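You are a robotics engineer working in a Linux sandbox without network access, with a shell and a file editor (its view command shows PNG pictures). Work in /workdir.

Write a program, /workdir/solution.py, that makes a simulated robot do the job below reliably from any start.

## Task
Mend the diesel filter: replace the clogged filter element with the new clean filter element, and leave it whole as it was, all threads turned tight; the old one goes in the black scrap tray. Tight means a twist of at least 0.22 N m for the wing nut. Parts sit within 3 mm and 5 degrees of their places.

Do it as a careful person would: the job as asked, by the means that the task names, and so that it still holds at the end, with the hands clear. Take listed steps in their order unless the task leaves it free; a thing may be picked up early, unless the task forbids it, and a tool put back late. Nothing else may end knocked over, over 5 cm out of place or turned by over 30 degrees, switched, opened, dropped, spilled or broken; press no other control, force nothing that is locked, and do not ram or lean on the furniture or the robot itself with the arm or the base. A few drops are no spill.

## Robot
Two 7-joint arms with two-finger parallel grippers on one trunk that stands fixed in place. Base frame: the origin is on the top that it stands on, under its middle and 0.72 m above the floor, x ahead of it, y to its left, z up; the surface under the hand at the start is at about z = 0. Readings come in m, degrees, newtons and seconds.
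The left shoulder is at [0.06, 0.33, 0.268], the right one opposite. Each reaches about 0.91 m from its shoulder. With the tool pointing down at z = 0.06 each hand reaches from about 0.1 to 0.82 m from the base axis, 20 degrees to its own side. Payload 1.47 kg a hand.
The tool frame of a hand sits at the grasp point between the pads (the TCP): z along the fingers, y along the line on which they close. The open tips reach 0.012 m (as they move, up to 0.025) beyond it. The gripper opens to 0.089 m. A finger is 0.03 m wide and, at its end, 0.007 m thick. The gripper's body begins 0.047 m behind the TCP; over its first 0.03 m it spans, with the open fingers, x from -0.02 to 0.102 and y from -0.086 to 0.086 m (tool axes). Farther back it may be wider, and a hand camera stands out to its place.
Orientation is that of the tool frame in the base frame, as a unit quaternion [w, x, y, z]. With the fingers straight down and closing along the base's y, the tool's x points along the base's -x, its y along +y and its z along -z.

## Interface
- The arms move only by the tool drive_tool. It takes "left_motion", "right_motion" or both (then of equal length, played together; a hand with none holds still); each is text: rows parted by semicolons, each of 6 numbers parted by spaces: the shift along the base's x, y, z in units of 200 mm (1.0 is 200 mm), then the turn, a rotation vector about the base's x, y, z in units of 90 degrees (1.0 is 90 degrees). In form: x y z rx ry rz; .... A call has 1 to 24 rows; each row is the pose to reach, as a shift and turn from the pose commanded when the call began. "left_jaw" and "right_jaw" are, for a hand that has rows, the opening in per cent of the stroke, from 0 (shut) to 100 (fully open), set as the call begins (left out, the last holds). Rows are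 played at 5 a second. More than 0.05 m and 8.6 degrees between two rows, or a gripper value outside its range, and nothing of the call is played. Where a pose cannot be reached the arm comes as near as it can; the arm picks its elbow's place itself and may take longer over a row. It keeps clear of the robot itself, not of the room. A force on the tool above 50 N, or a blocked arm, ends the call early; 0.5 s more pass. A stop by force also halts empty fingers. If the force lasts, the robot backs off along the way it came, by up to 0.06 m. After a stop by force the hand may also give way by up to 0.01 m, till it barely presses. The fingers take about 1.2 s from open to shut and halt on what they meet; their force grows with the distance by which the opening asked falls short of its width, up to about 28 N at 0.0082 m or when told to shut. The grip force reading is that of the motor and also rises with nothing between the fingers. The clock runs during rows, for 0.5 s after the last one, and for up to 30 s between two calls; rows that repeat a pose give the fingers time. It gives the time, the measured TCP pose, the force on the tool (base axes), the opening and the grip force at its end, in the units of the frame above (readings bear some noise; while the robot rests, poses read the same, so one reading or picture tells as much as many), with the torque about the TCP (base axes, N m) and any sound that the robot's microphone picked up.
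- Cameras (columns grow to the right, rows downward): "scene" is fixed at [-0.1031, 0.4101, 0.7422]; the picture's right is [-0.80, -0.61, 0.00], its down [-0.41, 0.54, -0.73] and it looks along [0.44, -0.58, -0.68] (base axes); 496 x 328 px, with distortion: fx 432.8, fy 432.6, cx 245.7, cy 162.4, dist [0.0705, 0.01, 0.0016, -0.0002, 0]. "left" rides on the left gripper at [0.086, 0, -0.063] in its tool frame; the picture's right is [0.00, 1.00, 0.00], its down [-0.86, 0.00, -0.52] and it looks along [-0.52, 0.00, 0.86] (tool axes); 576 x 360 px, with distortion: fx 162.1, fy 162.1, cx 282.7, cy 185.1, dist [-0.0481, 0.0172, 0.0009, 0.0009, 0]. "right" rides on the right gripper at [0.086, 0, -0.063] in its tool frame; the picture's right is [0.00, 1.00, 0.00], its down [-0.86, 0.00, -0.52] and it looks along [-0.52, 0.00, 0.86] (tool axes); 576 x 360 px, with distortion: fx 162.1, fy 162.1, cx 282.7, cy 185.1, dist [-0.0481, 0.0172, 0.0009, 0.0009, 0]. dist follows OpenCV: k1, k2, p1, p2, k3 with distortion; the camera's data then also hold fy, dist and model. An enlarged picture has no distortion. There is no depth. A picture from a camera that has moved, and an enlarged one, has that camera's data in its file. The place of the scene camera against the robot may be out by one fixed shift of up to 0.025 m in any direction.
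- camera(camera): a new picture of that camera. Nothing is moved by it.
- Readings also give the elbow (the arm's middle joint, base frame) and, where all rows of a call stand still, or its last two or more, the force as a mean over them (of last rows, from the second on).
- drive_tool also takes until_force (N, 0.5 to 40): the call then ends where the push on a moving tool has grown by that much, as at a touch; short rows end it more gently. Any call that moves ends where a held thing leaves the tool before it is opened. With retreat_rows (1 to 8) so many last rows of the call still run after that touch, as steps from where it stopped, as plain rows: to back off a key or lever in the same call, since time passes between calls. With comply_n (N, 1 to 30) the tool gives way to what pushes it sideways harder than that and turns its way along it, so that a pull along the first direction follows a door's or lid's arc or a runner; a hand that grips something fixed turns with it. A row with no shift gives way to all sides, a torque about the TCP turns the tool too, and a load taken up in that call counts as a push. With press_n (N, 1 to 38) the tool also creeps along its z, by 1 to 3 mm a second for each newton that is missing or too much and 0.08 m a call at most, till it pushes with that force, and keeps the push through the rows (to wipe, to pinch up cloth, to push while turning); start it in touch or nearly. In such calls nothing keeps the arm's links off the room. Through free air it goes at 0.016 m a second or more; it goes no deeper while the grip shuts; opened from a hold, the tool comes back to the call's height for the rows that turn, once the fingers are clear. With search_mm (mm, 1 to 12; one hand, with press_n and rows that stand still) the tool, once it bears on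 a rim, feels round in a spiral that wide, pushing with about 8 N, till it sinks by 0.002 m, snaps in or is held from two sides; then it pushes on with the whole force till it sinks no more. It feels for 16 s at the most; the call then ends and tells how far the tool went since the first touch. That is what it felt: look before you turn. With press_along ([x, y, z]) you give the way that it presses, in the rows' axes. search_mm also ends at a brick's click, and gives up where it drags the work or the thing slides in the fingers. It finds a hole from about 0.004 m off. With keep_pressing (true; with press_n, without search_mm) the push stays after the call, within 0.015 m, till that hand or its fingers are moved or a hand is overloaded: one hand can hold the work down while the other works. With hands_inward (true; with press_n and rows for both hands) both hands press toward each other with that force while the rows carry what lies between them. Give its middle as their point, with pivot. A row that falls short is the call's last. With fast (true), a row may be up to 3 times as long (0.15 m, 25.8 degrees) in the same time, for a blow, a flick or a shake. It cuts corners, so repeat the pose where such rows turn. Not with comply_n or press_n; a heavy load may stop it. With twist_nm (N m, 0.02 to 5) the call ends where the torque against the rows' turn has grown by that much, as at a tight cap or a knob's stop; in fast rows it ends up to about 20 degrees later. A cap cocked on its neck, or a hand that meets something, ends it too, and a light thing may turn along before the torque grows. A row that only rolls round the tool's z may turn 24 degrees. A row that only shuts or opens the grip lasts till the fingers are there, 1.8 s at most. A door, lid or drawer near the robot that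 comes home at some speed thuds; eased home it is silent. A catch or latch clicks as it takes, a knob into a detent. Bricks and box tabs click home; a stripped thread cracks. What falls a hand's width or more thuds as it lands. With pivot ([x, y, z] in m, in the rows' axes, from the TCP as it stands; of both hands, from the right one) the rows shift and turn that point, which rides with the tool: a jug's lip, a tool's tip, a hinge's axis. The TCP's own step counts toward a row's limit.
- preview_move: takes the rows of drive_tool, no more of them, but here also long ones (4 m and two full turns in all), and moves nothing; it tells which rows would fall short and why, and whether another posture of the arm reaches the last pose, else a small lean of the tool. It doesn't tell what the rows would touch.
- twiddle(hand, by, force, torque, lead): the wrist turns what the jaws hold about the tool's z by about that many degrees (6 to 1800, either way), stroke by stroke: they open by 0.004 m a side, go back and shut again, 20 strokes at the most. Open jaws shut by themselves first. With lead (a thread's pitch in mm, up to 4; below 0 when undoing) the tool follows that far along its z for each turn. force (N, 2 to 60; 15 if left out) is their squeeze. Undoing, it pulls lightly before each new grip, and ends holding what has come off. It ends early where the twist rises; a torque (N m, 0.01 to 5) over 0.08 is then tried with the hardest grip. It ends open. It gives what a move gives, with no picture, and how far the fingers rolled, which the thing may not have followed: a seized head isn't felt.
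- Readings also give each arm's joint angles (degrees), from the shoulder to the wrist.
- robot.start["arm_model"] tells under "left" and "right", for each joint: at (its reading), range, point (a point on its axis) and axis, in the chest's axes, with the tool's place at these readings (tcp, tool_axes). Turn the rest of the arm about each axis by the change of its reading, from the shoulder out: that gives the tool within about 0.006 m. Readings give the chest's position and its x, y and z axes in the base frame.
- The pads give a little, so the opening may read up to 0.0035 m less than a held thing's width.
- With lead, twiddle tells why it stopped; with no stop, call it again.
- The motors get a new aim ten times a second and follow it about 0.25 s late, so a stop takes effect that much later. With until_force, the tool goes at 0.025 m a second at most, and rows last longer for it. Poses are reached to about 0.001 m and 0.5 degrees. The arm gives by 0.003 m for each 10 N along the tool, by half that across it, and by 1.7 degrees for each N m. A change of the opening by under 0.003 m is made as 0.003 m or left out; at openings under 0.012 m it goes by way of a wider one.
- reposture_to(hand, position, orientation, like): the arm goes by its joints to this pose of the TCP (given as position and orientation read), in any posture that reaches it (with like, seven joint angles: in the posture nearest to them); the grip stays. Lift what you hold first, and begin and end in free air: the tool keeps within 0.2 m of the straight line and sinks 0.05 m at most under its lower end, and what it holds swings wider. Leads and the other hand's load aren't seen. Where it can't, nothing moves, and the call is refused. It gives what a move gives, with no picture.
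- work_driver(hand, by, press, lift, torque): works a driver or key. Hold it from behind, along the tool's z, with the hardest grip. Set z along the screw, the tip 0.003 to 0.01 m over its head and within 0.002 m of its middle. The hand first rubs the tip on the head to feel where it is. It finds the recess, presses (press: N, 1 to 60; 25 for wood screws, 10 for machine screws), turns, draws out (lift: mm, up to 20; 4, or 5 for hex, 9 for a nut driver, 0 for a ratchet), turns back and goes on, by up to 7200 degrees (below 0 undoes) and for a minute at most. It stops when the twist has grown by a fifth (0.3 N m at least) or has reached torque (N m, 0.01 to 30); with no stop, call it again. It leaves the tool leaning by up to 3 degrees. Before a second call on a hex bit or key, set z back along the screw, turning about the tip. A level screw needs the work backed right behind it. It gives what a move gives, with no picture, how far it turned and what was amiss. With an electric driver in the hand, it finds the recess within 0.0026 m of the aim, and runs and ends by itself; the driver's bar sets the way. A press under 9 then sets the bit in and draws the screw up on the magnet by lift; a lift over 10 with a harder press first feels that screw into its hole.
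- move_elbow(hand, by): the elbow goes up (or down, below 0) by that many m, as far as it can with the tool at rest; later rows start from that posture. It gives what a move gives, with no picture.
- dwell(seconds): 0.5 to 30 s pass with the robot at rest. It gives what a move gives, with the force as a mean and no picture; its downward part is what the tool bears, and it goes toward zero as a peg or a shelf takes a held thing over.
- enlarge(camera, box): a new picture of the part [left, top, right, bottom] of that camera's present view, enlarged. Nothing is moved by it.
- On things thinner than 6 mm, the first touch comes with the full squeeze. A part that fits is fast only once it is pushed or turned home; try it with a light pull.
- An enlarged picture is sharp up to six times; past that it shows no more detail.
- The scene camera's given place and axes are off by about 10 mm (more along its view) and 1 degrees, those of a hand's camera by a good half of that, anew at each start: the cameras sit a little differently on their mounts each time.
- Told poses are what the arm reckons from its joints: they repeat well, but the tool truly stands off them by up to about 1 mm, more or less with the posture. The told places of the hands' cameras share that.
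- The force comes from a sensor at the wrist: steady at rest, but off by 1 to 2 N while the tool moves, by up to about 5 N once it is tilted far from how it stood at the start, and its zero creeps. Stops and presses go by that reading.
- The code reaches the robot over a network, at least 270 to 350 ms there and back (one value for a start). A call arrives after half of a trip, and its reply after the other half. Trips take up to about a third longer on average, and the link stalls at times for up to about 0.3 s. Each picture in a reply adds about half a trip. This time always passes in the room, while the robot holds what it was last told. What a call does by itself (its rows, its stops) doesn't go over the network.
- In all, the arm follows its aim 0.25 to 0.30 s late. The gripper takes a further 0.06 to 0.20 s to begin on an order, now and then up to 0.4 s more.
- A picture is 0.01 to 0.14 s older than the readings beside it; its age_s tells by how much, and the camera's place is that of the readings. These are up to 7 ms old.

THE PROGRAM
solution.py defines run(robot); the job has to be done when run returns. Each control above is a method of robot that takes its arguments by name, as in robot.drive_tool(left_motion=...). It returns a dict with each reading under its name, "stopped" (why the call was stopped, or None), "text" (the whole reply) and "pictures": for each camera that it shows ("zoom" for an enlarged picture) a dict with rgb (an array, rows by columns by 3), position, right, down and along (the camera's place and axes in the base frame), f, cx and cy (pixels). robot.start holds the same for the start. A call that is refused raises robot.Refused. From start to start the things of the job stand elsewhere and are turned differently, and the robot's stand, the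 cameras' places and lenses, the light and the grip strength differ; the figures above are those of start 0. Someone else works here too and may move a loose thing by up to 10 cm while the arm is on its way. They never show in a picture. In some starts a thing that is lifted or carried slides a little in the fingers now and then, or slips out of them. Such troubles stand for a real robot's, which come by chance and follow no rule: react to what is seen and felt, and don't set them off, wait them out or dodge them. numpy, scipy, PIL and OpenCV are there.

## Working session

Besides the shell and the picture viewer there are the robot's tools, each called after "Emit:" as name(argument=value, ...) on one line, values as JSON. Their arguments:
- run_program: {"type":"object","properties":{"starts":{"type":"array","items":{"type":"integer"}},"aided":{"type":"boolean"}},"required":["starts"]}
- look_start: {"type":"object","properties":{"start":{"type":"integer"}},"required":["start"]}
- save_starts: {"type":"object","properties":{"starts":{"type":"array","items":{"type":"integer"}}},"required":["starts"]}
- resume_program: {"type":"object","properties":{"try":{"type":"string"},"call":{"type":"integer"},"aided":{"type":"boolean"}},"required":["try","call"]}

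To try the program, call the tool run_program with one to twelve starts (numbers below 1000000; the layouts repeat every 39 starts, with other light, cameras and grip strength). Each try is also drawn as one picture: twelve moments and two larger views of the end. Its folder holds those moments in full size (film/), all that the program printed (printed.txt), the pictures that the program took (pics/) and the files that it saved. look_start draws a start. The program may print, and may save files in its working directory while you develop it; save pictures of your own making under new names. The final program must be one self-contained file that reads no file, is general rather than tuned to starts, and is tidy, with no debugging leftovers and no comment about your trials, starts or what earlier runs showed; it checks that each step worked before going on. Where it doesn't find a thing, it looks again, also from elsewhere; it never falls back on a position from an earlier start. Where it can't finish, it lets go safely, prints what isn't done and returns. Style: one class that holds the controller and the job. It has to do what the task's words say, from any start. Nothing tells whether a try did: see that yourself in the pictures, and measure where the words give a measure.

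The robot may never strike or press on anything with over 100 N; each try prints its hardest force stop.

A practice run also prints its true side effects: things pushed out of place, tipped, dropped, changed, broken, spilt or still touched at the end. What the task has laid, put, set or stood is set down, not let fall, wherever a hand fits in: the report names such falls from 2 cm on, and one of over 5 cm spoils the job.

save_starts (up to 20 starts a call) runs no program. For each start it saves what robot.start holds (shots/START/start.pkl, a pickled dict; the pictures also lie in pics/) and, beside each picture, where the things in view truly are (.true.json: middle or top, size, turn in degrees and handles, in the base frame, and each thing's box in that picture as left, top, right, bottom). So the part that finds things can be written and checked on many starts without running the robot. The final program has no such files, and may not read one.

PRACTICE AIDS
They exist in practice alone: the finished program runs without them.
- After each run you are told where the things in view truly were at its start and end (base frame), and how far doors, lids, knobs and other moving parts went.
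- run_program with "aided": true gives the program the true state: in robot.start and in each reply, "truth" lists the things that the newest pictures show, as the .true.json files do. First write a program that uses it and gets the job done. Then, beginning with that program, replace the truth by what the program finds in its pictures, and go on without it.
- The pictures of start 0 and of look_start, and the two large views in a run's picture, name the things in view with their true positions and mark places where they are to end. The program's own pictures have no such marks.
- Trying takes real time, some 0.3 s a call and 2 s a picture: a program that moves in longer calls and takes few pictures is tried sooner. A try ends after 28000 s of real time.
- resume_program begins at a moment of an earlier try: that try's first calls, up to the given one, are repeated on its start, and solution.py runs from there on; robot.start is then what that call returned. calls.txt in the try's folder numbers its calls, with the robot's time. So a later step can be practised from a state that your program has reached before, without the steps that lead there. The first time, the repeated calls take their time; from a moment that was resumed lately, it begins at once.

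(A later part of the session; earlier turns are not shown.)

```bash
cd /workdir && sed -n 1,480p src/c_job.py
```

```text
# ---------------------------------------------------------------- the robot at its job

class Mechanic:
    """Works with one arm at a time, the other folded away. A step that fails raises RuntimeError and is tried again."""

    def __init__(self, robot):
        self.robot = robot
        self.readings = dict(robot.start)
        self.lenses = {}                # the first view of each hand's camera, to aim enlargements with
        for self.hand in SIDES:
            picture = robot.start["pictures"][self.hand]
            self.lenses[self.hand] = make_view(picture, self.tcp, self.tool, self.gap, told_mount(picture, self.tcp, self.tool))
        self.mounts = {}                # each camera's true mount, once it is measured
        self.walls = np.zeros((0, 3))
        self.bare = np.zeros(MAP.shape[:2], bool)
        self.tall = []                  # posts that stand for whatever else is on the bench
        self.snags = {hand: [] for hand in SIDES}       # stances beyond which an arm has not got
        self.found = {}                 # the poses of the things that are not in the hand
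        self.stack = ["old", "cup", "lid", "nut"]
        self.load = None                # what the hand holds: its name, and its pose in the tool's frame

    # ------------------------------------------------------------ readings

    def call(self, control, **arguments):
        try:
            reply = getattr(self.robot, control)(**arguments)
        except self.robot.Refused as refusal:
            raise RuntimeError(f"{control} was refused: {refusal}") from refusal
        self.readings.update(reply)
        return reply

    def reading(self, name):
        return np.array(self.readings[f"{self.hand}_{name}"])

    @property
    def tcp(self):
        return self.reading("position")

    @property
    def tool(self):
        return Rotation.from_quat(np.roll(self.reading("orientation"), -1)).as_matrix()

    @property
    def gap(self):
        return float(self.reading("finger_gap"))

    @property
    def stance(self):
        """The present stance; its yaw runs on beyond half a turn as the wrist's joint does."""
        tool = self.tool
        yaw = yaw_at(self.hand, self.tcp, SIDES[self.hand] * self.reading("joint angles")[6])
        yaw += wrap(heading(tool[:, 1]) - 90 - yaw)
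        return np.r_[self.tcp, yaw, np.degrees(np.arctan2(tool[2, 0], -tool[2, 2]))]

    @property
    def held(self):
        """The pose of the load in the base frame."""
        return make_pose(self.tcp + self.tool @ self.load.place, self.tool @ self.load.axes)

    def twist(self):
        """The torque with which the nut holds back against tightening, as a mean of several readings."""
        return np.mean([self.call("dwell", seconds=0.5)[f"{self.hand}_torque"][2] for _ in range(5)])

    # ------------------------------------------------------------ moving

    def drive(self, rows, gap=None, **options):
        """Play rows of shifts and turns; True if the touch or twist that was asked for has ended them."""
        options[f"{self.hand}_motion"] = "; ".join(" ".join(f"{x:.5f}" for x in row / ROW_UNITS) for row in rows)
        if gap is not None:
            options[f"{self.hand}_jaw"] = 100 * min(float(gap) / STROKE, 1)
        reply = self.call("drive_tool", **options)
        stopped = reply["stopped"] or ""
        if self.load and ("left the tool" in stopped or self.gap < 0.002):
            label, self.load = THINGS[self.load.name].label, None
            raise RuntimeError(f"the {label} has slipped from the fingers")
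        if any("out of reach" in key for key in reply) or (stopped and "asked" not in stopped):
            self.snags[self.hand].append(self.stance)
            raise RuntimeError(stopped or "the arm could not follow its way")
        return bool(stopped)

    def set_jaws(self, gap):
        self.drive(np.zeros((2, 6)), gap)

    def follow(self, stances, step=0.035, gap=None, **options):
        """Move through one or more stances; True if a touch has ended the move."""
        stances = spaced(np.vstack([self.stance, stances]), step)
        for part in np.array_split(stances, 1 + (len(stances) - 1) // 22):
            turns = Rotation.from_matrix(tool_axes(part) @ self.tool.T).as_rotvec(degrees=True)
            rows = np.c_[part[:, :3] - self.tcp, turns]
            if self.drive([*rows, rows[-1]], gap, **options):
                return True
        return False

    def feel(self, stance, force=3, step=0.003):
        """Move slowly toward a stance; True if something is touched on the way."""
        return self.follow(stance, step, until_force=force)

    def settle(self, stance):
        for _ in range(3):
            if np.linalg.norm(self.tcp - stance[:3]) > 0.0006:
                self.follow(stance)

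    def raise_elbow(self):
        """Bring the arm back into one upright plane if its elbow has drifted aside."""
        if np.linalg.norm(self.reading("elbow") - arm_balls(self.hand, self.stance[None])[0, 6, :3]) > 0.06:
            self.call("move_elbow", hand=self.hand, by=0.3)

    def spin(self, angle, step, rise=0, gap=None, **options):
        """Turn the tool about the upright by rows of that step; True if a twist has ended the turn."""
        count = int(abs(angle) / step) + 1
        rows = np.linspace(np.zeros(6), (0, 0, rise, 0, 0, angle), count + 1)[1:]
        return self.drive(rows, gap, **options)

    def cruising_height(self):
        hang = np.linalg.norm(points_of(THINGS[self.load.name], self.load), axis=1).max() if self.load else 0
        return CRUISE + max(hang, FINGER_TIPS)

    def rise(self, height=0):
        top = self.stance
        top[2] = max(top[2], height, self.cruising_height())
        self.follow(within_reach(self.hand, np.linspace(self.stance, top, 8)), 0.02)

    def travel(self, goal, gap=None):
        """Go to a stance over the tops of things, by the route that has most room."""
        start = self.stance
        goal = np.r_[goal[:3], yaw_at(self.hand, goal[:3], roll_at(self.hand, goal)), goal[4]]
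        height = max(start[2], goal[2], self.cruising_height())
        routes = [route(self.hand, start, goal, height + lift, swing) for lift in (0, 0.06, 0.12) for swing in (1, 0, 2)]

        def crowding(legs):
            room = self.clearance(self.hand, np.vstack(legs)[4:-4], max(self.gap, gap or 0), reach=False)
            return np.sum(np.maximum(ROOMY - 0.01 - room, 0) ** 2).round(5)

        legs = [leg for leg in min(routes, key=crowding) if np.any(np.ptp(leg, axis=0) > (0.002, 0.002, 0.002, 1, 1))]
        for leg in legs:
            self.follow(leg[1:], gap=gap if leg is legs[-1] else None)
            self.raise_elbow()
        if gap is not None and abs(self.gap - min(gap, STROKE)) > 0.004:
            self.set_jaws(gap)

    def swing_through(self, stops):
        for stop in stops:
            stance = polar_stance(self.hand, *stop)
            orientation = np.roll(Rotation.from_matrix(tool_axes(stance)).as_quat(), 1)
            self.call("reposture_to", hand=self.hand, position=stance[:3].tolist(), orientation=orientation.tolist(),
                      like=upright_joints(self.hand, stance).tolist())
            if np.linalg.norm(self.tcp - stance[:3]) > 0.02:
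                raise RuntimeError(f"the {self.hand} arm has not reached its posture")

    def use(self, hand):
        """Fold the working arm away and bring out the other, unless it is the one that is wanted."""
        if hand != self.hand:
            self.travel(polar_stance(self.hand, *FOLDING[0]))
            self.swing_through(FOLDING[1:])
            self.hand = hand
            self.swing_through(FOLDING[-2::-1])

    # ------------------------------------------------------------ room to move

    def clearance(self, hand, stances, gap, ignore=(), reach=True):
        """For each stance, the least gap from the arm and its load to anything that it must not touch."""
        load = []
        if self.load:
            thing = THINGS[self.load.name]
            load = [(*middle_of(thing, self.load), max(thing.radius, thing.height / 2) + 0.005)]
        arm, grip = arm_balls(hand, stances), hand_balls(stances, gap, load)
        balls = np.concatenate([arm[:, 5:], grip], 1)
        other = "left" if hand == "right" else "right"
        rest = polar_stance(other, *FOLDING[-1])[None]
        posts = self.tall + [post for name, pose in self.found.items() if name not in [*ignore, *self.stack]
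                             for post in posts_of(THINGS[name], pose)]
        gaps = [gaps_to_posts(balls, np.reshape(posts, (-1, 4))),
                gaps_to_balls(balls, POLE) - 0.01,
                gaps_to_balls(balls, np.vstack([arm_balls(other, rest)[0], hand_balls(rest, STROKE)[0]])) - 0.04,
                gaps_to_balls(np.concatenate([arm[:, -2:], grip], 1), arm[:, :5]) + 0.01,
                (self.walls[:, 2] - balls[..., :2] @ self.walls[:, :2].T - balls[..., 3:]).min((1, 2)),
                (balls[:, :15, 2] - balls[:, :15, 3]).min(1) + 0.01]
        for snag in self.snags[hand]:
            gaps.append(np.linalg.norm(np.c_[stances[:, :2] - snag[:2], 0.001 * wrap(stances[:, 3] - snag[3])], axis=1) - 0.03)
        if reach:
            span = np.linalg.norm(arm_plane(hand, stances)[2], axis=1)
            gaps += [span - SHORTEST_REACH, LONGEST_REACH - span]
        return np.min(gaps, 0)

    def easiest(self, hand, stances, gap, ignore=(), costs=None):
        """The stance with most room, there and on the way down to it, and its merit. Costs decide between equals."""
        rolls = abs(roll_at(hand, stances))
        room = np.min([self.clearance(hand, shifted(stances, lift * UP), gap, ignore, lift < 0.1) for lift in (0, 0.04, 0.15)], 0)
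        costs = rolls * 5e-5 + abs(stances[:, 4]) * 1e-3 if costs is None else costs
        merits = np.minimum(room, ROOMY) - (rolls > LARGEST_ROLL) - costs
        best = stances[merits.argmax()]
        return np.r_[best[:3], yaw_at(hand, best[:3], roll_at(hand, best)), best[4]], merits.max()

    def stroke_middle(self, hand):
        """The roll round which the hand has most room to wind the nut, and that room."""
        place = self.found["filter"].place + (THINGS["nut"].seat + THINGS["nut"].grip) * UP
        rolls = np.arange(-LARGEST_ROLL, LARGEST_ROLL + 1, 15)
        room = self.clearance(hand, stances_at(place, yaw_at(hand, place, rolls)), NUT_GAP, ["filter"])
        rooms = {middle: min(room[abs(rolls - middle) <= 120].min(), ROOMY) for middle in (0, 15, -15, 30, -30)}
        return max(rooms.items(), key=lambda item: item[1])

    def stud_stances(self, name):
        place = self.found["filter"].place + (THINGS[name].seat + THINGS[name].grip) * UP
        return stances_at(place, range(0, 360, 10))

    def tray_stances(self, tcp_height):
        tray = self.found["tray"]
        offsets = np.array([(x, y, 0) for x in (0, -0.02, 0.02) for y in (0, -0.02, 0.02)])
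        return stances_at(tray.place + offsets @ tray.axes.T + tcp_height * UP, range(0, 360, 15))

    def room_at_tray(self, hand, name):
        return self.easiest(hand, self.tray_stances(THINGS[name].grip), THINGS[name].width + 0.02, ["tray"])[1]

    def room_at_stud(self, hand, name):
        room = self.easiest(hand, self.stud_stances(name), THINGS[name].width + 0.02, ["filter"])[1]
        return min(room, self.stroke_middle(hand)[1]) if name == "nut" else room

    def has_room(self, room_at, name):
        """Whether the working hand has room for a part at a place, or nearly as much as the other hand."""
        return room_at(self.hand, name) >= min(0, max(room_at(hand, name) for hand in SIDES) - KEEP_HAND)

    def choose_hand(self, name, room_at=None):
        """Take the hand with most room to fetch a part and bring it to a place; the working one has the preference."""

        def merit(hand):
            if name in self.stack:
                room = self.room_at_stud(hand, name)
            else:
                stances, width = grasps(THINGS[name], self.found[name])
                room = self.easiest(hand, stances, width + 0.02, [name])[1]
            return min(room, max(room_at(hand, name), -0.02) if room_at else ROOMY) + KEEP_HAND * (hand == self.hand)

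        self.use(max(SIDES, key=merit))
        if self.hand not in self.mounts:
            self.calibrate_camera()

    def free_spots(self):
        """Points on the bare bench with room round them, the best first."""
        normals = self.walls[:, :2].T
        near_side = np.min([shoulder[:2] @ normals for shoulder in SHOULDERS.values()], 0)
        reach = np.linalg.norm((MAP - SHOULDERS[self.hand])[..., :2], axis=-1)
        usable = (MAP[..., :2] @ normals > near_side + 0.07).all(-1) & (MAP[..., 0] > 0.13) & (abs(reach - 0.4) < 0.17)
        points = MAP[usable]
        room = 0.01 * cv2.distanceTransform(self.bare.astype(np.uint8), cv2.DIST_L2, 5)[usable] + 0.02
        for name, pose in self.found.items():
            x, y, radius, _ = posts_of(THINGS[name], pose)[0]
            room = np.minimum(room, np.hypot(points[:, 0] - x, points[:, 1] - y) - radius)
        merits = np.minimum(room, 0.1) - 0.1 * np.linalg.norm(points - self.found["filter"].place, axis=1)
        spots = []
        for index in np.argsort(-merits):
            if room[index] > 0.06 and all(np.linalg.norm(points[index] - spot) > 0.035 for spot in spots):
                spots.append(points[index])
                if len(spots) == 12:
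                    break
        if not spots:
            raise RuntimeError("there is no free spot on the bench")
        return np.array(spots)

    # ------------------------------------------------------------ looking

    def look(self, point=None, size=0):
        """A view from the working hand: the whole of it, or enlarged to a field of that size round a point."""
        if point is None:
            picture = self.call("camera", camera=self.hand)["pictures"][self.hand]
        else:
            lens = self.lenses[self.hand]
            point = lens.tcp + lens.tool @ ((point - self.tcp) @ self.tool)
            share = np.clip(size * lens.picture["f"] / max((point - lens.eye) @ lens.axes[2], 0.02) / lens.size[1], 0.17, 1)
            corner = np.clip(project(lens, point) - share * lens.size / 2, 0, (1 - share) * lens.size)
            box = np.r_[corner, corner + share * lens.size].round().astype(int).tolist()
            picture = self.call("enlarge", camera=self.hand, box=box)["pictures"]["zoom"]
        return make_view(picture, self.tcp, self.tool, self.gap, self.mounts.get(self.hand, self.lenses[self.hand].mount))

    def fit(self, view, name, poses, reach):
        """The pose in which the view shows a thing at rest, near one of the given poses; None if it does not."""
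        body = filter_body(self.stack) if name == "filter" else THINGS[name].body
        fit = locate(view, body, poses, reach, (0.02, 0.02, 0, 0, 0, 6))
        if name not in ("filter", "tray"):
            propped = refine(view, body, fit.place, fit.axes, (0.005, 0.005, 0.005, 4, 4, 4), (6, 4, 3, 2))
            if propped.score > fit.score + 0.1:
                fit = propped
        return fit if self.convincing(view, name, fit) else None

    def convincing(self, view, name, fit, least=0.35):
        return fit.score > least and (name == "filter" or colour_share(view, THINGS[name], fit) > 0.3)

    def recognise(self, view, name):
        """Look closely at whatever may be the thing in a whole view, and note the best fit."""
        thing = THINGS[name]
        fits = []
        for _, point in patches(view, thing)[:4]:
            close = self.look(point, 2 * max(thing.radius, thing.height / 2) + 0.08)
            fits += [self.fit(close, name, resting_poses(thing, point, [tilt]), 0.05 if thing.radius > 0.025 else 0.025)
                     for tilt in thing.tilts]
            if any(fit and fit.score > 0.55 for fit in fits):
                break
        if any(fits):
            self.found[name] = max(filter(None, fits), key=lambda fit: fit.score)

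    def search(self, *names, least_views=0):
        """Look over the bench from one place after another until the things are found."""
        for count, place in enumerate(LOOKOUTS):
            missing = [name for name in names if name not in self.found]
            if not missing and count >= least_views:
                return
            stance = within_reach(self.hand, stances_at(place, [180]))
            if self.clearance(self.hand, stance, self.gap, reach=False)[0] > 0.02:
                self.travel(stance[0])
                view = self.look()
                self.bare |= bare_bench(view, MAP)
                for name in missing:
                    self.recognise(view, name)
        for name in names:
            if name not in self.found:
                raise RuntimeError(f"the {THINGS[name].label} is not to be seen")

    def survey(self):
        """Find the things of the job, and take whatever else hides the bench for an obstacle."""
        self.search("filter", "new", "tray", least_views=3)
        hidden = ~self.bare & (MAP[..., :2] @ self.walls[:, :2].T < self.walls[:, 2] - 0.03).all(-1) & (MAP[..., 0] > 0.2)
        for name, pose in self.found.items():
            hidden &= np.linalg.norm(MAP - pose.place, axis=-1) > THINGS[name].radius + 0.03
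        hidden = cv2.morphologyEx(hidden.astype(np.uint8), cv2.MORPH_OPEN, square(7))
        inner = cv2.erode(hidden, square(3))[::2, ::2] > 0
        self.tall = [(x, y, 0.02, TALL) for x, y, _ in MAP[::2, ::2][inner] if np.hypot(x, y) < 0.7]

    def see_again(self, name):
        """Measure a thing that is in view afresh, and return the view. Fails where it is no longer there."""
        thing, pose = THINGS[name], self.found.pop(name)
        if name == "filter":
            view = self.look(pose.place + 0.11 * UP, 0.11)
        else:
            view = self.look(middle_of(thing, pose), 2 * max(thing.radius, thing.height / 2) + 0.035)
        if name in ("filter", "tray"):
            fits = [self.fit(view, name, [(pose.place, turn(UP, angle) @ pose.axes) for angle in (0, -8, 8)], 0.02)]
        else:
            fits = [self.fit(view, name, resting_poses(thing, middle_of(thing, pose), [tilt]), 0.02) for tilt in thing.tilts]
        if not any(fits):
            raise RuntimeError(f"the {thing.label} is not where it was")
        self.found[name] = max(filter(None, fits), key=lambda fit: fit.score)
        return view

    def on_stud(self, view, name):
        """The pose in which the view shows a part on the stud, at its seat or caught above it; None if it does not."""
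        thing, stud = THINGS[name], self.found["filter"]
        poses = [(stud.place + thing.seat * UP, turn(UP, yaw) @ stud.axes) for yaw in range(0, 180 if thing.blocks else 1, 4)]
        fit = locate(view, thing.body, poses, 0, (0, 0, 0.005, 0, 0, 6), np.arange(0, 0.012, 0.001))
        if self.convincing(view, name, fit, 0.3):
            return fit
        fit = locate(view, thing.body, poses[::3], 0.004, (0.003, 0.003, 0.005, 4, 4, 6), np.arange(0, 0.04, 0.002))
        return fit if self.convincing(view, name, fit) else None

    def calibrate_camera(self):
        """Measure how the working hand's camera sits on its mount, from several views of the filter."""
        stud, views = self.found["filter"], []
        middle = self.stroke_middle(self.hand)[0]
        for back, aside, height, roll in CALIBRATION:
            stance = stances_at(stud.place + height * UP, [yaw_at(self.hand, stud.place, middle + roll)])[0]
            stance = within_reach(self.hand, shifted(stance, -tool_axes(stance) @ (back, aside, 0))[None])
            if self.clearance(self.hand, stance, NUT_GAP, ["filter"], reach=False)[0] > 0.005:
                self.travel(stance[0], NUT_GAP)
                views.append(self.look(stud.place + 0.1 * UP, 0.15))
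        if len(views) < 3:
            raise RuntimeError("there is no room to look at the filter")
        del self.found["filter"]
        mount, fit = calibrate(views, filter_body(self.stack), stud.place, stud.axes)
        if fit.score < 0.35:
            raise RuntimeError("the views of the filter do not agree")
        self.mounts[self.hand], self.found["filter"] = mount, fit

    def see_load(self, may_have_slid=True):
        """Measure how the upright load sits in the fingers."""
        thing, pose = THINGS[self.load.name], self.held
        view = self.look(middle_of(thing, pose), max(2 * thing.radius, thing.height) + 0.015)
        if may_have_slid:
            fit = locate(view, thing.body, [(pose.place, pose.axes)], 0, (0, 0, 0.005, 0, 0, 0), np.arange(-0.014, 0.005, 0.001))
            if abs(fit.place[2] - pose.place[2]) > 0.0012:
                pose = fit
        poses = [(pose.place, turn(UP, angle) @ pose.axes) for angle in (range(-28, 29, 4) if thing.blocks else (0,))]
        fit = locate(view, thing.body, poses, 0.003, (0.003, 0.003, 0, 0, 0, 6))
        if self.convincing(view, self.load.name, fit):
            self.load.place, self.load.axes = (fit.place - self.tcp) @ self.tool, self.tool.T @ fit.axes

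    # ------------------------------------------------------------ handling parts

    def righting_tilt(self):
        """The tilt of the tool at which the load is upright."""
        axis = self.load.axes[:, 2]
        tilt = (np.degrees(np.arctan2(axis[0], -axis[2])) + 50) % 360 - 50
        return tilt if abs(tilt) > 10 else 0

    def carrying(self, points, yaws, tilt=0):
        """The stances that bring the load's axis over each point, with its lowest part at the point's height."""
        stances = stances_at(points, yaws, tilt)
        axes = tool_axes(stances)
        lowest = (points_of(THINGS[self.load.name], self.load) @ axes[0, 2]).min()
        stances[:, :3] -= np.c_[(axes @ self.load.place)[:, :2], np.full(len(stances), lowest)]
        return stances

    def hover(self, stance):
        """Bring the laden hand over a stance, a little back from it so that the camera sees what lies below."""
        back = -STAND_OFF * tool_axes(stance)[:, 0] * (1, 1, 0)
        options = np.array([shifted(stance, share * back + (self.cruising_height() - stance[2]) * UP) for share in (1, 0)])
        self.travel(options[int(self.clearance(self.hand, options, self.gap, ["filter"], reach=False)[0] < 0.01)])

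    def shut_on(self, width):
        self.set_jaws(0)
        if abs(self.gap - width) > 0.005:
            raise RuntimeError("the fingers have missed their hold")

    def take_over(self, name, pose):
        """Note that the fingers hold a part that lay in that pose."""
        self.load = SimpleNamespace(name=name, place=(pose.place - self.tcp) @ self.tool, axes=self.tool.T @ pose.axes)
        self.found.pop(name, None)
        if name in self.stack:
            self.stack.remove(name)
        if is_upright(pose):
            self.see_load(may_have_slid=False)

    def let_go(self):
        """Open the fingers and return the pose in which the load is left."""
        pose, self.load = self.held, None
        self.set_jaws(self.gap + 0.02)
        return pose

    def grip_at(self, stance, width):
        self.follow(drawn_back(stance, 0.035))
        if self.feel(stance):
            raise RuntimeError("the open fingers have met something")
        self.settle(stance)
        self.shut_on(width)

    def go_over_stud(self, name):
        gap = NUT_GAP if name == "nut" else THINGS[name].width + 0.02
        stance, _ = self.easiest(self.hand, self.stud_stances(name), gap, ["filter"])
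        stance[2] = self.cruising_height()
        self.travel(stance, gap)

    def inspect(self, name):
        """Bring the open hand over the stud, measure the filter afresh and return the pose of its top part."""
        self.go_over_stud(name)
        pose = self.on_stud(self.see_again("filter"), name)
        if not pose:
            self.stack.remove(name)
            raise RuntimeError(f"the {THINGS[name].label} is not on the stud")
        return pose

    def lift_from_stud(self, name):
        thing, pose = THINGS[name], self.inspect(name)
        if pose.place[2] < thing.seat + 0.002:
            pose.place[2] = thing.seat
        self.grip_at(np.r_[pose.place + thing.grip * UP, self.stance[3], 0], thing.width)
        self.take_over(name, pose)
        if self.feel(shifted(self.stance, 0.015 * UP), 15):
            self.let_go()
            self.stack.append(name)
            raise RuntimeError(f"the {thing.label} does not come off")
        self.rise()

    def pick_up(self, name):
        """Take a part from the bench."""
        thing = THINGS[name]
        stances, width = grasps(thing, self.found[name])
        for _ in range(3):
            stance, merit = self.easiest(self.hand, stances, width + 0.025, [name])
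            if merit < -0.06:
                raise RuntimeError(f"there is no room to take the {thing.label}")
            self.travel(drawn_back(stance, 0.055), width + 0.025)
            self.see_again(name)
            stances, width = grasps(thing, self.found[name])
            nearest = stances[abs(wrap(stances[:, 3:] - stance[3:])).sum(1).argmin()]
            if np.all(abs(wrap(nearest[3:] - stance[3:])) < 20) and self.gap > width + 0.015:
                break
        else:
            raise RuntimeError(f"the views of the {thing.label} do not agree")
        self.grip_at(nearest, width)
        self.take_over(name, self.found[name])
        self.follow(shifted(self.stance, 0.02 * UP), 0.01)

    def set_down(self, stance):
```

```bash
cd /workdir && sed -n 480,740p src/c_job.py
```

```text
    def set_down(self, stance):
        """Lower the load until it touches down near that stance, let go, draw back and see that it stands there."""
        name = self.load.name
        self.travel(shifted(stance, 0.09 * UP))
        touched = self.feel(shifted(stance, 0.02 * UP), 6, 0.005) or self.feel(shifted(stance, -0.008 * UP), 2.5)
        if not touched or self.tcp[2] > stance[2] + 0.018:
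            self.bare &= np.linalg.norm((MAP - self.held.place)[..., :2], axis=-1) > 0.05
            raise RuntimeError(f"the {THINGS[name].label} does not touch down where it should")
        slid = (self.tcp[2] - stance[2]) * UP
        pose = self.let_go()
        self.found[name] = make_pose(pose.place - slid, pose.axes)
        self.follow(drawn_back(self.stance, 0.055), 0.02)
        self.see_again(name)

    def set_aside(self):
        """Stand the load on a free spot of the bench, as near upright as the wrist can tilt it."""
        tilt = min(self.righting_tilt(), LARGEST_TILT)
        spots, yaws = self.free_spots(), np.arange(0, 360, 20)
        stances = self.carrying(spots, yaws, tilt)
        costs = abs(roll_at(self.hand, stances)) * (5e-4 if tilt else 5e-5) + np.repeat(np.arange(len(spots)), len(yaws)) * 5e-4
        stance, _ = self.easiest(self.hand, stances, self.gap + 0.025, costs=costs)
        self.set_down(stance)

    def set_in_tray(self):
        for again in (False, True):
            tray = self.found["tray"]
            stances = self.tray_stances(0.004)
            stances = self.carrying(stances[::24, :3], stances[:24, 3], self.stance[4])
            costs = 0.2 * np.linalg.norm(stances[:, :2] - tray.place[:2], axis=1) + abs(roll_at(self.hand, stances)) * 5e-5
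            stance, _ = self.easiest(self.hand, stances, self.gap + 0.02, ["tray"], costs)
            if not again:
                self.hover(stance)
                self.see_again("tray")
        self.set_down(stance)

    def lies_in_tray(self, name):
        tray = self.found["tray"]
        return np.all(abs((middle_of(THINGS[name], self.found[name]) - tray.place) @ tray.axes) < (0.06, 0.06, 0.05))

    def lower_till_it_rests(self, stance):
        """Feel down toward a stance, and go on past mere rubbing for as long as the load still sinks."""
        self.feel(stance, 4, 0.002)
        for _ in range(4):
            before = self.tcp[2]
            if not self.feel(stance, 7, 0.002):
                raise RuntimeError(f"nothing bears the {THINGS[self.load.name].label} where its seat should be")
            if self.tcp[2] > before - 0.001:
                return

    def slip_on_stud(self):
        """Lower the load over the stud until it rests on its seat, or the nut on the start of the thread."""
        name = self.load.name
        thing, stud = THINGS[name], self.found["filter"]
        seat = THREAD_START if name == "nut" else thing.seat
        if name == "nut":
            yaw = yaw_at(self.hand, stud.place, self.stroke_middle(self.hand)[0] - 90)
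        else:
            stances = self.stud_stances(name)
            as_before = self.stance[3] + heading(stud.axes[:, 0]) - heading(self.held.axes[:, 0])
            stances[:, 3] += as_before
            yaw = self.easiest(self.hand, stances, self.gap + 0.02, ["filter"], abs(wrap(stances[:, 3] - as_before)) * 5e-5)[0][3]
        self.hover(self.carrying(stud.place, [yaw])[0])
        self.see_again("filter")
        self.see_load()
        stud, height = self.found["filter"].place, STUD_TOP + 0.012
        self.follow(self.carrying(stud + CRUISE * UP, [yaw]))
        for offset in FUMBLING:
            self.settle(self.carrying(stud + offset + height * UP, [yaw])[0])
            self.lower_till_it_rests(self.carrying(stud + offset + (seat - 0.006) * UP, [yaw])[0])
            self.see_load()
            if self.held.place[2] < min(seat + 0.012, STUD_TOP - 0.005):
                self.stack.append(name)
                return self.let_go()
            height = self.held.place[2] + 0.003
            self.follow(shifted(self.stance, 0.003 * UP))
        self.rise()
        self.set_aside()
        raise RuntimeError(f"the {thing.label} does not go onto the stud")

    # ------------------------------------------------------------ the wing nut

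    def grip_nut(self, roll):
        """Bring the fingers round to the wings, as near to that roll as they allow, and shut them on the hub."""
        nut, pose = THINGS["nut"], None
        if self.tcp[2] < STUD_TOP + 0.035 and np.linalg.norm((self.tcp - self.found["filter"].place)[:2]) < 0.005:
            self.set_jaws(NUT_GAP)
            self.spin(-180 * np.round((roll - roll_at(self.hand, self.stance)) / 180), 22)
            pose = self.on_stud(self.see_again("filter"), "nut")
        pose = pose or self.inspect("nut")
        yaw = yaw_at(self.hand, pose.place, roll)
        stance = np.r_[pose.place + nut.grip * UP, yaw + wrap(2 * (heading(pose.axes[:, 0]) - yaw)) / 2, 0]
        self.follow(np.r_[stance[:2], self.tcp[2], stance[3:]])
        if self.tcp[2] > stance[2] + 0.005 and self.feel(stance):
            raise RuntimeError("the open fingers have met something")
        self.settle(stance)
        self.shut_on(nut.width)
        return pose

    def wind(self, angle, step, **options):
        """Turn the nut and follow its thread; above 0 undoes it."""
        return self.spin(angle, step, PITCH * angle / 360, **options)

    def pull_at_nut(self):
        """Try the nut with a light pull; True if it has come off the stud."""
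        start = self.stance
        self.feel(shifted(start, 0.005 * UP), 5, 0.001)
        if self.tcp[2] > start[2] + 0.002 and not self.feel(shifted(start, 0.018 * UP), 10, 0.002):
            return True
        self.feel(start, 5, 0.001)
        return False

    def unscrew_nut(self):
        middle = self.stroke_middle(self.hand)[0]
        for _ in range(24):
            pose = self.grip_nut(middle + 30)
            place, axes = (pose.place - self.tcp) @ self.tool, self.tool.T @ pose.axes
            stroke = roll_at(self.hand, self.stance) - middle + 90
            if pose.place[2] < THREAD_START - 0.0025:
                self.wind(stroke, 20)
                continue
            if not self.pull_at_nut():
                self.wind(stroke, 7.6, twist_nm=0.2)
                if not self.pull_at_nut():
                    continue
            self.take_over("nut", make_pose(self.tcp + self.tool @ place, self.tool @ axes))
            return self.rise()
        raise RuntimeError("the wing nut does not come off")

    def snug_up(self, last_roll):
        """Tighten by small steps; True once the nut holds back hard enough, False if it needs a new grip."""
        twists = [0]
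        while len(twists) < 17 and roll_at(self.hand, self.stance) < last_roll:
            self.wind(-3.5, 2)
            twists.append(self.twist())
            if twists[-1] > TIGHT or min(twists[-4:]) > FIRM:
                return True
        return False

    def tighten_nut(self):
        self.put_on("nut")
        middle = self.stroke_middle(self.hand)[0]
        for _ in range(24):
            self.grip_nut(middle - 30)
            stroke = max(roll_at(self.hand, self.stance) - middle - 90, -180)
            if self.wind(stroke, 7.6, twist_nm=0.15) and self.snug_up(middle + 120):
                self.set_jaws(NUT_GAP)
                if self.inspect("nut").place[2] < THINGS["nut"].seat + 0.0025:
                    return
                self.unscrew_nut()
                raise RuntimeError("the wing nut came fast before it was down on the lid")
        raise RuntimeError("the wing nut does not come tight")

    # ------------------------------------------------------------ the job

    def track_down(self, name):
        """Find whatever has been lost from sight; a dropped part may have fallen back onto the stud."""
        self.search("filter", *(["tray"] if name == "old" else []))
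        if name not in self.found and name not in self.stack and not self.load:
            self.go_over_stud(name)
            if self.on_stud(self.look(self.found["filter"].place + 0.11 * UP, 0.11), name):
                self.stack.append(name)
            else:
                self.search(name)

    def take_off(self, name):
        """Bring a part from the stud to the bench, or the clogged element to the scrap tray."""
        self.track_down(name)
        for _ in range(4):
            if name in self.found and (name != "old" or self.lies_in_tray(name)):
                return
            if not self.load:
                self.choose_hand(name, self.room_at_tray if name == "old" else None)
                if name not in self.stack:
                    self.pick_up(name)
                elif name == "nut":
                    self.unscrew_nut()
                else:
                    self.lift_from_stud(name)
            if name == "old" and self.has_room(self.room_at_tray, name):
                self.set_in_tray()
            else:
                self.set_aside()
        raise RuntimeError(f"the {THINGS[name].label} does not come to its place")

    def put_on(self, name):
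        """Bring a part from the bench to its seat, standing it up first if it has fallen over."""
        thing = THINGS[name]
        self.track_down(name)
        for _ in range(7):
            if name in self.stack:
                if self.inspect(name).place[2] < (THREAD_START if name == "nut" else thing.seat) + 0.0025:
                    return
                self.lift_from_stud(name)
            elif not self.load:
                self.choose_hand(name, self.room_at_stud if is_upright(self.found[name]) else None)
                self.pick_up(name)
            if self.righting_tilt() or not self.has_room(self.room_at_stud, name):
                self.set_aside()
            else:
                self.slip_on_stud()
        raise RuntimeError(f"the {thing.label} does not come to its seat")

    def get_ready(self):
        """Find the walls, draw both arms back (first the one that reaches farther across) and fold the left away."""
        for view in self.lenses.values():
            self.bare |= bare_bench(view, MAP)
        self.walls = find_walls(self.bare)
        for self.hand in sorted(SIDES, key=lambda hand: -SIDES[hand] * self.readings[f"{hand}_position"][1]):
            self.rise(FOLDING[0][2])
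            self.swing_through(FOLDING[:1])
        self.hand = "left"
        self.swing_through(FOLDING[1:])
        self.hand = "right"

    def back_off(self):
        """Get clear of the work, with the load if there is one."""
        if not self.load:
            self.set_jaws(min(self.gap + 0.02, STROKE) if self.gap > 0.002 else 0.04)
        self.raise_elbow()
        self.rise()

    def attempt(self, step, *arguments):
        for tries_left in reversed(range(TRIES)):
            try:
                if tries_left < TRIES - 1:
                    self.back_off()
                return step(*arguments)
            except RuntimeError as trouble:
                if not tries_left:
                    raise
                print(f"Trying again: {trouble}.")

    def leave(self):
        """Lay down whatever is still held and take the hand away."""
        try:
            self.back_off()
            if self.load:
                self.attempt(lambda: self.load and self.set_aside())
            self.rise(0.33)
        except RuntimeError as trouble:
            print(f"The hand could not be taken clear: {trouble}.")

    def mend_filter(self):
        steps = [("get ready", self.get_ready), ("survey the bench", self.survey)]
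        steps += [(f"take off the {THINGS[name].label}", self.take_off, name) for name in ("nut", "lid", "cup", "old")]
        steps += [(f"put on the {THINGS[name].label}", self.put_on, name) for name in ("new", "cup", "lid", "nut")]
        steps += [("tighten the wing nut", self.tighten_nut)]
        try:
            while steps:
                self.attempt(*steps[0][1:])
                steps.pop(0)
            print("The filter has its clean element and is tight; the clogged element is in the scrap tray.")
        except RuntimeError as trouble:
            print(f"Giving up: {trouble}. Not done: {', '.join(step[0] for step in steps)}.")
        self.leave()


def run(robot):
    Mechanic(robot).mend_filter()
```

```bash
cd /workdir && cat dev/wrap.py dev/build.py dev/h_drop.py dev/sum.sh dev/t10.py dev/ov.py; ls dev runs | head -150
```

```text
# ======== dev wrapper
import builtins, pickle, traceback, time
np.set_printoptions(precision=1, suppress=True, linewidth=250)
_log=open('log.txt','w')
def print(*a): builtins.print(*a,file=_log,flush=True)
NM={'filter':'filter bowl','tray':'black scrap tray','nut':'wing nut','lid':'filter lid','cup':'brass clamp cup','new':'clean filter element','old':'clogged filter element'}
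OPT={}
#OPT#
def mm(v): return str(np.round(np.array(v,float)*1000,1).tolist()).replace(', ',' ')
class Dev(Mechanic):
    def __init__(s,robot):
        super().__init__(robot); s.truth={}; s.db=[]; s.depth=0; s.n=0; s.tag=''; s.take(robot.start); s.dropped=set(); s.wmin=(9,); s.dmax=(0,)
    def take(s,r):
        for t in r.get('truth') or []: s.truth[t['name']]=t
    def say(s,*a): print('%4.0f #%d'%(s.readings['clock'],s.n),' '*s.depth+' '.join(str(x) for x in a))
    def call(s,control,**k):
        try: r=super().call(control,**k)
        except RuntimeError as e: s.say('REFUSED',control,e); raise
        s.n+=1; s.take(r)
        for key,v in r.items():
            if key in('text','pictures','truth','clock','stopped','arm_model','taken') or key.startswith(('chest','stopped')) or 'times;' in key or 'allow a turn' in key: continue
            if key.split('_',1)[-1] in('position','orientation','contact_force','torque','finger_gap','grip_force','joint angles','elbow','mean force'): continue
            if control!='move_elbow': s.say('KEY',key,v)
        if r.get('stopped') and 'asked' not in r['stopped']: s.say('STOP',r['stopped'][:150])
        if len(s.walls) and control!='enlarge':
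            e=s.reading('elbow'); w=(s.walls[:,2]-s.walls[:,:2]@e[:2]).min(); dev=np.linalg.norm(e-arm_balls(s.hand,s.stance[None])[0,6,:3])
            if s.readings['clock']>25:
                if w<s.wmin[0]: s.wmin=(round(w,3),s.hand,s.tag,s.n)
                if dev>s.dmax[0]: s.dmax=(round(dev,3),s.hand,s.tag,s.n)
        if control=='move_elbow': s.say('elbow',s.reading('joint angles'))
        return r
    def state(s): return 'p=%s yaw=%.0f roll=%.0f tilt=%.0f F=%s Tz=%.2f gap=%.1f j3=%.0f'%(mm(s.tcp),s.stance[3],roll_at(s.hand,s.stance),s.stance[4],s.reading('contact_force'),s.reading('torque')[2],s.gap*1000,s.reading('joint angles')[2])
    def err(s,name,pose):
        t=s.truth.get(NM[name])
        if not t or 'centre' not in t: return ''
        return 'err=%s tilt=%s'%(mm(middle_of(THINGS[name],pose)-t['centre']),t['tilt'])
    def look(s,point=None,size=0):
        v=super().look(point,size); v.idx=len(s.db)
        if OPT.get('db',1):
            d={k:x for k,x in v.picture.items() if k!='rgb'}; d.update(tag=s.tag,img=cv2.imencode('.jpg' if OPT.get('jpg') else '.png',v.picture['rgb'])[1],pose=(v.tcp,v.tool),gap=v.gap,truth=dict(s.truth),t=s.readings['clock'],mount=v.mount,stack=list(s.stack),fits=[],hand=s.hand); s.db.append(d)
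        return v
    def convincing(s,view,name,fit,least=0.35):
        ok=super().convincing(view,name,fit,least)
        if s.db: s.db[view.idx]['fits'].append((name,fit.place.copy(),fit.axes.copy(),fit.score,ok))
        s.say('  fit[%d]'%view.idx,name,'ok' if ok else 'NO','s=%.2f c=%.2f'%(fit.score,colour_share(view,THINGS[name],fit)),mm(fit.place),'y%.0f t%.0f'%(heading(fit.axes[:,0]),np.degrees(np.arccos(np.clip(fit.axes[2,2],-1,1)))),s.err(name,fit))
        return ok
    def easiest(s,hand,*a,**k):
        r=super().easiest(hand,*a,**k)
        if not a[2:] or a[2] not in(['filter'],['tray']) or s.tag in('set_in_tray','slip_on_stud'): s.say('  easiest',hand,mm(r[0][:3]),'roll %.0f tilt %.0f merit %.0f'%(roll_at(hand,r[0]),r[0][4],r[1]*1000))
        return r
    def feel(s,stance,force=3,step=0.003):
        r=super().feel(stance,force,step); s.say('  feel',force,'to z %.1f'%(stance[2]*1000),'TOUCH' if r else 'free',s.state()); return r
    def twist(s):
        r=super().twist(); s.say('  twist %.2f'%r,s.state()); return r
    def wind(s,angle,step,**k):
        r=super().wind(angle,step,**k); s.say('  wind %.0f'%angle,r,s.state()); return r
    def shut_on(s,w):
        try: super().shut_on(w)
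        finally: s.say('  shut',s.state())
    def see_load(s,**k):
        super().see_load(**k); s.say('  load',mm(s.load.place))
    def choose_hand(s,name,room_at=None):
        s.say('choose',name,{h:(round(1000*s.room_at_stud(h,name)),round(1000*s.room_at_tray(h,name))) for h in SIDES} if 'tray' in s.found else ''); super().choose_hand(name,room_at)
    def calibrate_camera(s):
        super().calibrate_camera(); s.say('  mount',mm(s.mounts[s.hand]-s.lenses[s.hand].mount),'score %.2f'%s.found['filter'].score,s.err('filter',s.found['filter']))
#HOOKS#
def _trace(name):
    f=getattr(Dev,name)
    def g(s,*a,**k):
        s.say(name,*[x for x in a if isinstance(x,str)]); s.depth+=1; old,s.tag=s.tag,name
        try: return f(s,*a,**k)
        except RuntimeError as e:
            if not getattr(e,'told',0): s.say('FAIL',name,e,s.state()); e.told=1
            raise
        finally: s.depth-=1; s.tag=old
    setattr(Dev,name,g)
for _n in 'get_ready survey use recognise calibrate_camera take_off put_on tighten_nut unscrew_nut lift_from_stud pick_up set_down set_aside set_in_tray slip_on_stud back_off leave'.split(): _trace(_n)
def run(robot):
    t0=time.time(); d=Dev(robot)
    try: (getattr(d,OPT['main']) if 'main' in OPT else d.mend_filter)()
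    except Exception: print(traceback.format_exc())
    print('END real %.0f cpu %.0f'%(time.time()-t0,time.process_time()),'elbow-wall',*d.wmin,'elbow-dev',*d.dmax)
    pickle.dump(d.db,open('db.pkl','wb')); pickle.dump({k:getattr(d,k) for k in('walls','bare','tall','found','mounts')},open('state.pkl','wb'))
import sys
# usage: build.py final | dev [opt-python] [hooks-file]
parts=[open('/workdir/src/%s.py'%n).read().rstrip('\n')+'\n' for n in('a_head','b_vision','c_job')]
src='\n\n'.join(parts)
open('/workdir/dev/sol.py','w').write(src)
if sys.argv[1]=='dev':
    w=open('/workdir/dev/wrap.py').read()
    if len(sys.argv)>2: w=w.replace('#OPT#','OPT.update(%s)'%sys.argv[2])
    if len(sys.argv)>3: w=w.replace('#HOOKS#',open(sys.argv[3]).read())
    src+=w
compile(src,'solution.py','exec')
open('/workdir/solution.py','w').write(src)
    def layout(s):
        tab={(0.36, -0.14, 0.4, 0.36, 0.16, 0.4): 0, (0.36, -0.53, 0.33, 0.31, -0.06, 0.41): 1, (0.35, -0.54, 0.4, 0.32, -0.06, 0.4): 2, (0.34, -0.2, 0.38, 0.32, 0.04, 0.39): 3, (0.34, -0.19, 0.38, 0.37, 0.13, 0.36): 4, (0.43, -0.49, 0.41, 0.39, -0.0, 0.39): 5, (0.4, -0.47, 0.38, 0.39, -0.02, 0.38): 6, (0.37, -0.39, 0.4, 0.46, -0.02, 0.31): 7, (0.32, -0.05, 0.39, 0.38, 0.27, 0.33): 8, (0.55, -0.33, 0.36, 0.37, 0.13, 0.4): 9, (0.37, -0.28, 0.38, 0.32, 0.03, 0.41): 10, (0.34, -0.19, 0.34, 0.38, 0.08, 0.39): 11, (0.38, -0.54, 0.32, 0.32, -0.03, 0.41): 12, (0.38, -0.44, 0.34, 0.46, -0.0, 0.34): 13, (0.46, 0.02, 0.33, 0.36, 0.42, 0.34): 14, (0.34, -0.2, 0.38, 0.37, 0.13, 0.34): 15, (0.39, -0.44, 0.36, 0.32, -0.05, 0.41): 16, (0.41, -0.43, 0.31, 0.39, -0.05, 0.31): 17, (0.39, 0.02, 0.38, 0.39, 0.43, 0.4): 18, (0.4, -0.45, 0.38, 0.32, -0.05, 0.39): 19, (0.35, -0.51, 0.32, 0.39, -0.07, 0.34): 20, (0.34, -0.2, 0.35, 0.37, 0.12, 0.36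): 21, (0.41, -0.21, 0.32, 0.37, 0.14, 0.33): 22, (0.38, -0.41, 0.39, 0.32, -0.05, 0.41): 23, (0.32, -0.04, 0.37, 0.33, 0.21, 0.41): 24, (0.34, -0.42, 0.39, 0.32, -0.05, 0.39): 25, (0.39, 0.0, 0.39, 0.36, 0.53, 0.34): 26, (0.55, -0.33, 0.36, 0.34, 0.31, 0.41): 27, (0.39, -0.44, 0.31, 0.39, -0.02, 0.37): 28, (0.51, -0.09, 0.33, 0.33, 0.21, 0.37): 29, (0.36, -0.16, 0.36, 0.37, 0.12, 0.36): 30, (0.43, -0.44, 0.35, 0.46, -0.03, 0.36): 31, (0.46, -0.01, 0.37, 0.37, 0.46, 0.39): 32, (0.38, -0.1, 0.31, 0.33, 0.21, 0.39): 33, (0.32, -0.38, 0.36, 0.38, -0.08, 0.34): 34, (0.39, -0.06, 0.31, 0.37, 0.28, 0.35): 35, (0.42, -0.42, 0.34, 0.46, -0.01, 0.34): 36, (0.39, -0.44, 0.41, 0.32, -0.05, 0.4): 37, (0.33, -0.22, 0.39, 0.53, 0.08, 0.35): 38}
        p=np.r_[s.robot.start['right_position'],s.robot.start['left_position']]
        return tab[min(tab,key=lambda k:np.linalg.norm(p-k))]
    def slip_on_stud(s):
        if getattr(s,'fetching',0): raise StopIteration
        return super().slip_on_stud()
    def fetch(s,name):
        s.fetching=1
        try: s.put_on(name)
        except StopIteration: pass
        finally: s.fetching=0
        if not s.load: s.lift_from_stud(name)
    def drop(s,rng,kind):
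        name=s.load.name; stud=s.found['filter'].place; d=direction(np.array(rng.uniform(-80,80)))
        p,tilt=[(stud+0.006*d,0),(stud+rng.uniform(0.04,0.1)*d,rng.uniform(0,10)),(s.free_spots()[0],rng.choice([-25,25]))][kind]
        s.rise(); s.travel(s.carrying(p+CRUISE*UP,[yaw_at(s.hand,p,0)],tilt)[0])
        s.say('DROP',name,kind,mm(p),tilt); s.load=None; s.truth.pop(NM[name],0)
        s.drive([np.r_[d*0.012*k*(kind>0),0,0,0] for k in (1,2,3,3,3,3,3,3,3,3)],0.088)
        s.call('camera',camera='scene'); s.call('camera',camera=s.hand); t=s.truth.get(NM[name])
        s.say('LIES',name,t and (t['centre'],t['tilt'],t['yaw'],mm(np.array(t['centre'])-stud)))
    def test(s):
        n=s.layout(); name,kinds=OPT['plan'][n]; rng=np.random.default_rng(n+OPT.get('seed',0))
        s.attempt(s.get_ready); s.attempt(s.survey)
        for part in ('nut','lid','cup','old'):
            if name=='new' and 0 not in kinds: break
            s.attempt(s.take_off,part)
            if part==name: break
        for kind in kinds:
            if not s.load: s.attempt(s.fetch,name)
            s.drop(rng,kind)
            if name=='old':
                s.attempt(s.take_off,'old'); s.say('RECOVERED'); s.pick_up('old')
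            else:
                s.attempt(s.fetch,name); s.say('RECOVERED')
            if s.readings['clock']>1000: break
        s.leave()
# summary of a batch: sum.sh 016
for d in /workdir/runs/$1_*; do echo "== $(basename $d)"; grep -E "FAIL|STOP|KEY|REFUSED|POSTURE| NO |Giving|Trying|Traceback|Error|END|The filter|could not|twist" $d/log.txt | grep -vE "recognise|${2:-zzzz}" | cut -c1-${3:-200}; done
import sys,json,pickle; sys.path.insert(0,'/workdir/dev')
from sol import *
np.set_printoptions(precision=3,suppress=True,linewidth=200)
class R:
    Refused=Exception
def mech(s):
    th={}
    for c in ('scene','left','right'):
        for t in json.load(open(f'/workdir/shots/{s}/pics/000_{c}.true.json'))['things']: th[t['name']]=t
    r=R(); r.start=pickle.load(open(f'/workdir/shots/{s}/start.pkl','rb'))
    m=Mechanic(r)
    for v in m.lenses.values(): m.bare|=bare_bench(v,MAP)
    m.walls=find_walls(m.bare)
    for k,n in (('filter','filter bowl'),('new','clean filter element'),('tray','black scrap tray')):
        if n in th: m.found[k]=make_pose(np.r_[th[n]['centre'][:2],0],turn(UP,th[n]['yaw']))
    return m,th
if __name__=='__main__':
  for s in range(39):
    m,th=mech(s)
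    out='%2d new %s'%(s,m.found['new'].place[:2] if 'new' in m.found else None)
    for h in SIDES:
        out+=' | '+h[0]
        if 'filter' in m.found: out+=' stud %3.0f nut %3.0f'%(1000*m.easiest(h,m.stud_stances('new'),0.073,['filter'])[1],1000*m.stroke_middle(h)[1])
        if 'tray' in m.found: out+=' tray %4.0f'%(1000*m.room_at_tray(h))
        if 'new' in m.found:
            st,w=grasps(THINGS['new'],m.found['new']); b,me=m.easiest(h,st,w+0.025,['new']); b0,me0=m.easiest(h,st[:36],w+0.025,['new'])
            out+=' new0 %4.0f new %4.0f roll %4.0f tilt %3.0f'%(me0*1000,me*1000,roll_at(h,b),b[4])
    print(out)
import sys,pickle,cv2,numpy as np
sys.path.insert(0,'/workdir/dev')
from sol import *
from mont import mont
def load(d):
    db=pickle.load(open(d+'/db.pkl','rb'))
    for e in db: e['rgb']=cv2.imdecode(e['img'],1)
    return db
def view_of(e): return make_view(e,e['pose'][0],e['pose'][1],e['gap'],e['mount'])
def overlay(e,k=2,label=''):
    v=view_of(e); im=cv2.resize(e['rgb'][...,::-1],None,fx=k,fy=k,interpolation=cv2.INTER_CUBIC)
    for i,(name,place,axes,score,ok) in enumerate(e['fits']):
        body=filter_body(e['stack']) if name=='filter' else THINGS[name].body
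        _,px,_=seen_edges(v,body,place,axes)
        for p in px: cv2.circle(im,tuple(np.rint((p+0.5)*k-0.5).astype(int).tolist()),1,[(0,255,255),(255,255,0),(255,0,255)][i%3] if ok else (0,0,255),-1)
    cv2.putText(im,label+' '+e['tag']+' t=%.0f '%e['t']+' '.join('%s %.2f'%(f[0],f[3]) for f in e['fits']),(5,20),0,0.7,(255,255,255),2)
    return im
if __name__=='__main__':
    ims=[]
    for a in sys.argv[1:]:
        d,idx=a.split(':'); db=load('/workdir/runs/'+d)
        ims+=[overlay(db[int(i)],label=i) for i in idx.split(',')]
    mont(ims,'/workdir/dev/m.png',2 if len(ims)<=4 else 3,900 if len(ims)<=4 else 640)
dev:
aided.py
build.py
bundle.out
bundle.py
db.py
e1.py
e2.py
e3.py
e4.py
e5.py
e6.py
e7.py
ed.py
h_drop.py
h_elbow.py
h_jam.py
h_layout.py
h_ready.py
last.sh
layouts.py
lib.py
m.png
mont.py
o
ortho.py
ov.py
s.png
scenes0.png
scenes12.png
scenes24.png
scenes36.png
shapes.py
sol.py
sum.sh
t1.py
t10.py
t2.py
t3.py
t4.py
t5.py
t6.py
t7.py
t8.py
t9.py
v.py
wrap.py

runs:
003_start6
004_start0
005_start0
006_start0
007_start0
008_start0
009_start0
010_start2
011_start2
012_start14
012_start2
013_start1
013_start13
013_start14
013_start3
013_start30
013_start32
013_start4
013_start5
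013_start7
013_start9
014_start14
015_start0
015_start9
016_start0
016_start14
016_start2
016_start23
016_start30
016_start9
017_start23
018_start9
019_start1
019_start12
019_start14
019_start18
019_start2
019_start22
019_start23
019_start24
019_start26
019_start27
019_start33
019_start9
020_start1
020_start12
020_start14
020_start18
020_start2
020_start22
020_start23
020_start24
020_start26
020_start27
020_start33
020_start9
021_start14
021_start18
021_start20
021_start24
021_start26
021_start27
021_start29
021_start32
021_start34
021_start35
021_start38
021_start8
022_start0
022_start10
022_start15
022_start16
022_start21
022_start29
022_start3
022_start36
022_start4
022_start5
022_start7
022_start8
```

```bash
cd /workdir && for d in runs/01[5-9]_* runs/02[0-2]_*; do [ -f $d/log.txt ] && grep -H -E "STOP.*left the tool|FAIL.*slipped" $d/log.txt | cut -c1-210; done | sed 's/runs\///; s/\/log.txt//' | head -70
```

```text
016_start2: 512 #297   STOP stopped in row 5 (right hand): the held thing left the tool; the commanded pose is now the measured one
016_start2: 512 #297   FAIL slip_on_stud the lid has slipped from the fingers p=[200.1 -157.5 342.9] yaw=-123 roll=-6 tilt=0 F=[ 0.4 -0.4  0. ] Tz=0.01 gap=0.0 j3=-2
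016_start23: 408 #221   STOP stopped in row 4 (right hand): the held thing left the tool; the commanded pose is now the measured one
016_start23: 408 #221   FAIL lift_from_stud the clogged element has slipped from the fingers p=[326.8 -163.3 192.2] yaw=-150 roll=2 tilt=0 F=[-0.4  0.5  0.6] Tz=-0.02 gap=19.9 j3=9
016_start23: 437 #239   STOP stopped in row 4 (right hand): the held thing left the tool; the commanded pose is now the measured one
016_start23: 437 #239   FAIL lift_from_stud the clogged element has slipped from the fingers p=[327.0 -162.6 192.2] yaw=-150 roll=2 tilt=0 F=[-0.3  0.5  0.4] Tz=-0.02 gap=25.3 j3=9
020_start14: 456 #236   STOP stopped in row 5 (left hand): the held thing left the tool; the commanded pose is now the measured one
020_start14: 456 #236   FAIL lift_from_stud the clogged element has slipped from the fingers p=[277.7 111.6 196.8] yaw=-230 roll=5 tilt=0 F=[ 0.  -0.4  0.5] Tz=0.00 gap=0.0 j3=-1
020_start22: 498 #254   STOP stopped in row 8 (right hand): the held thing left the tool; the commanded pose is now the measured one
020_start22: 498 #254   FAIL slip_on_stud the clean element has slipped from the fingers p=[490.6 -380.4 333.5] yaw=-191 roll=4 tilt=0 F=[ 0.6 -0.4 -0.4] Tz=0.02 gap=17.7 j3=-8
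020_start9: 679 #340   STOP stopped in row 6 (right hand): the held thing left the tool; the commanded pose is now the measured one
020_start9: 679 #340   FAIL slip_on_stud the lid has slipped from the fingers p=[281.0 -177.5 343.7] yaw=-120 roll=-26 tilt=-0 F=[ 0.3 -0.5  0.2] Tz=0.01 gap=0.0 j3=-3
022_start15: 293 #160    STOP stopped in row 15 (right hand): the held thing left the tool; the commanded pose is now the measured one
022_start15: 293 #160    FAIL set_down the wing nut has slipped from the fingers p=[340.7 -118.9 268.6] yaw=-120 roll=-23 tilt=0 F=[-1.2  1.  -0.3] Tz=-0.01 gap=0.0 j3=-7
022_start3: 452 #240   STOP stopped in row 1 (left hand): the held thing left the tool; the commanded pose is now the measured one
```

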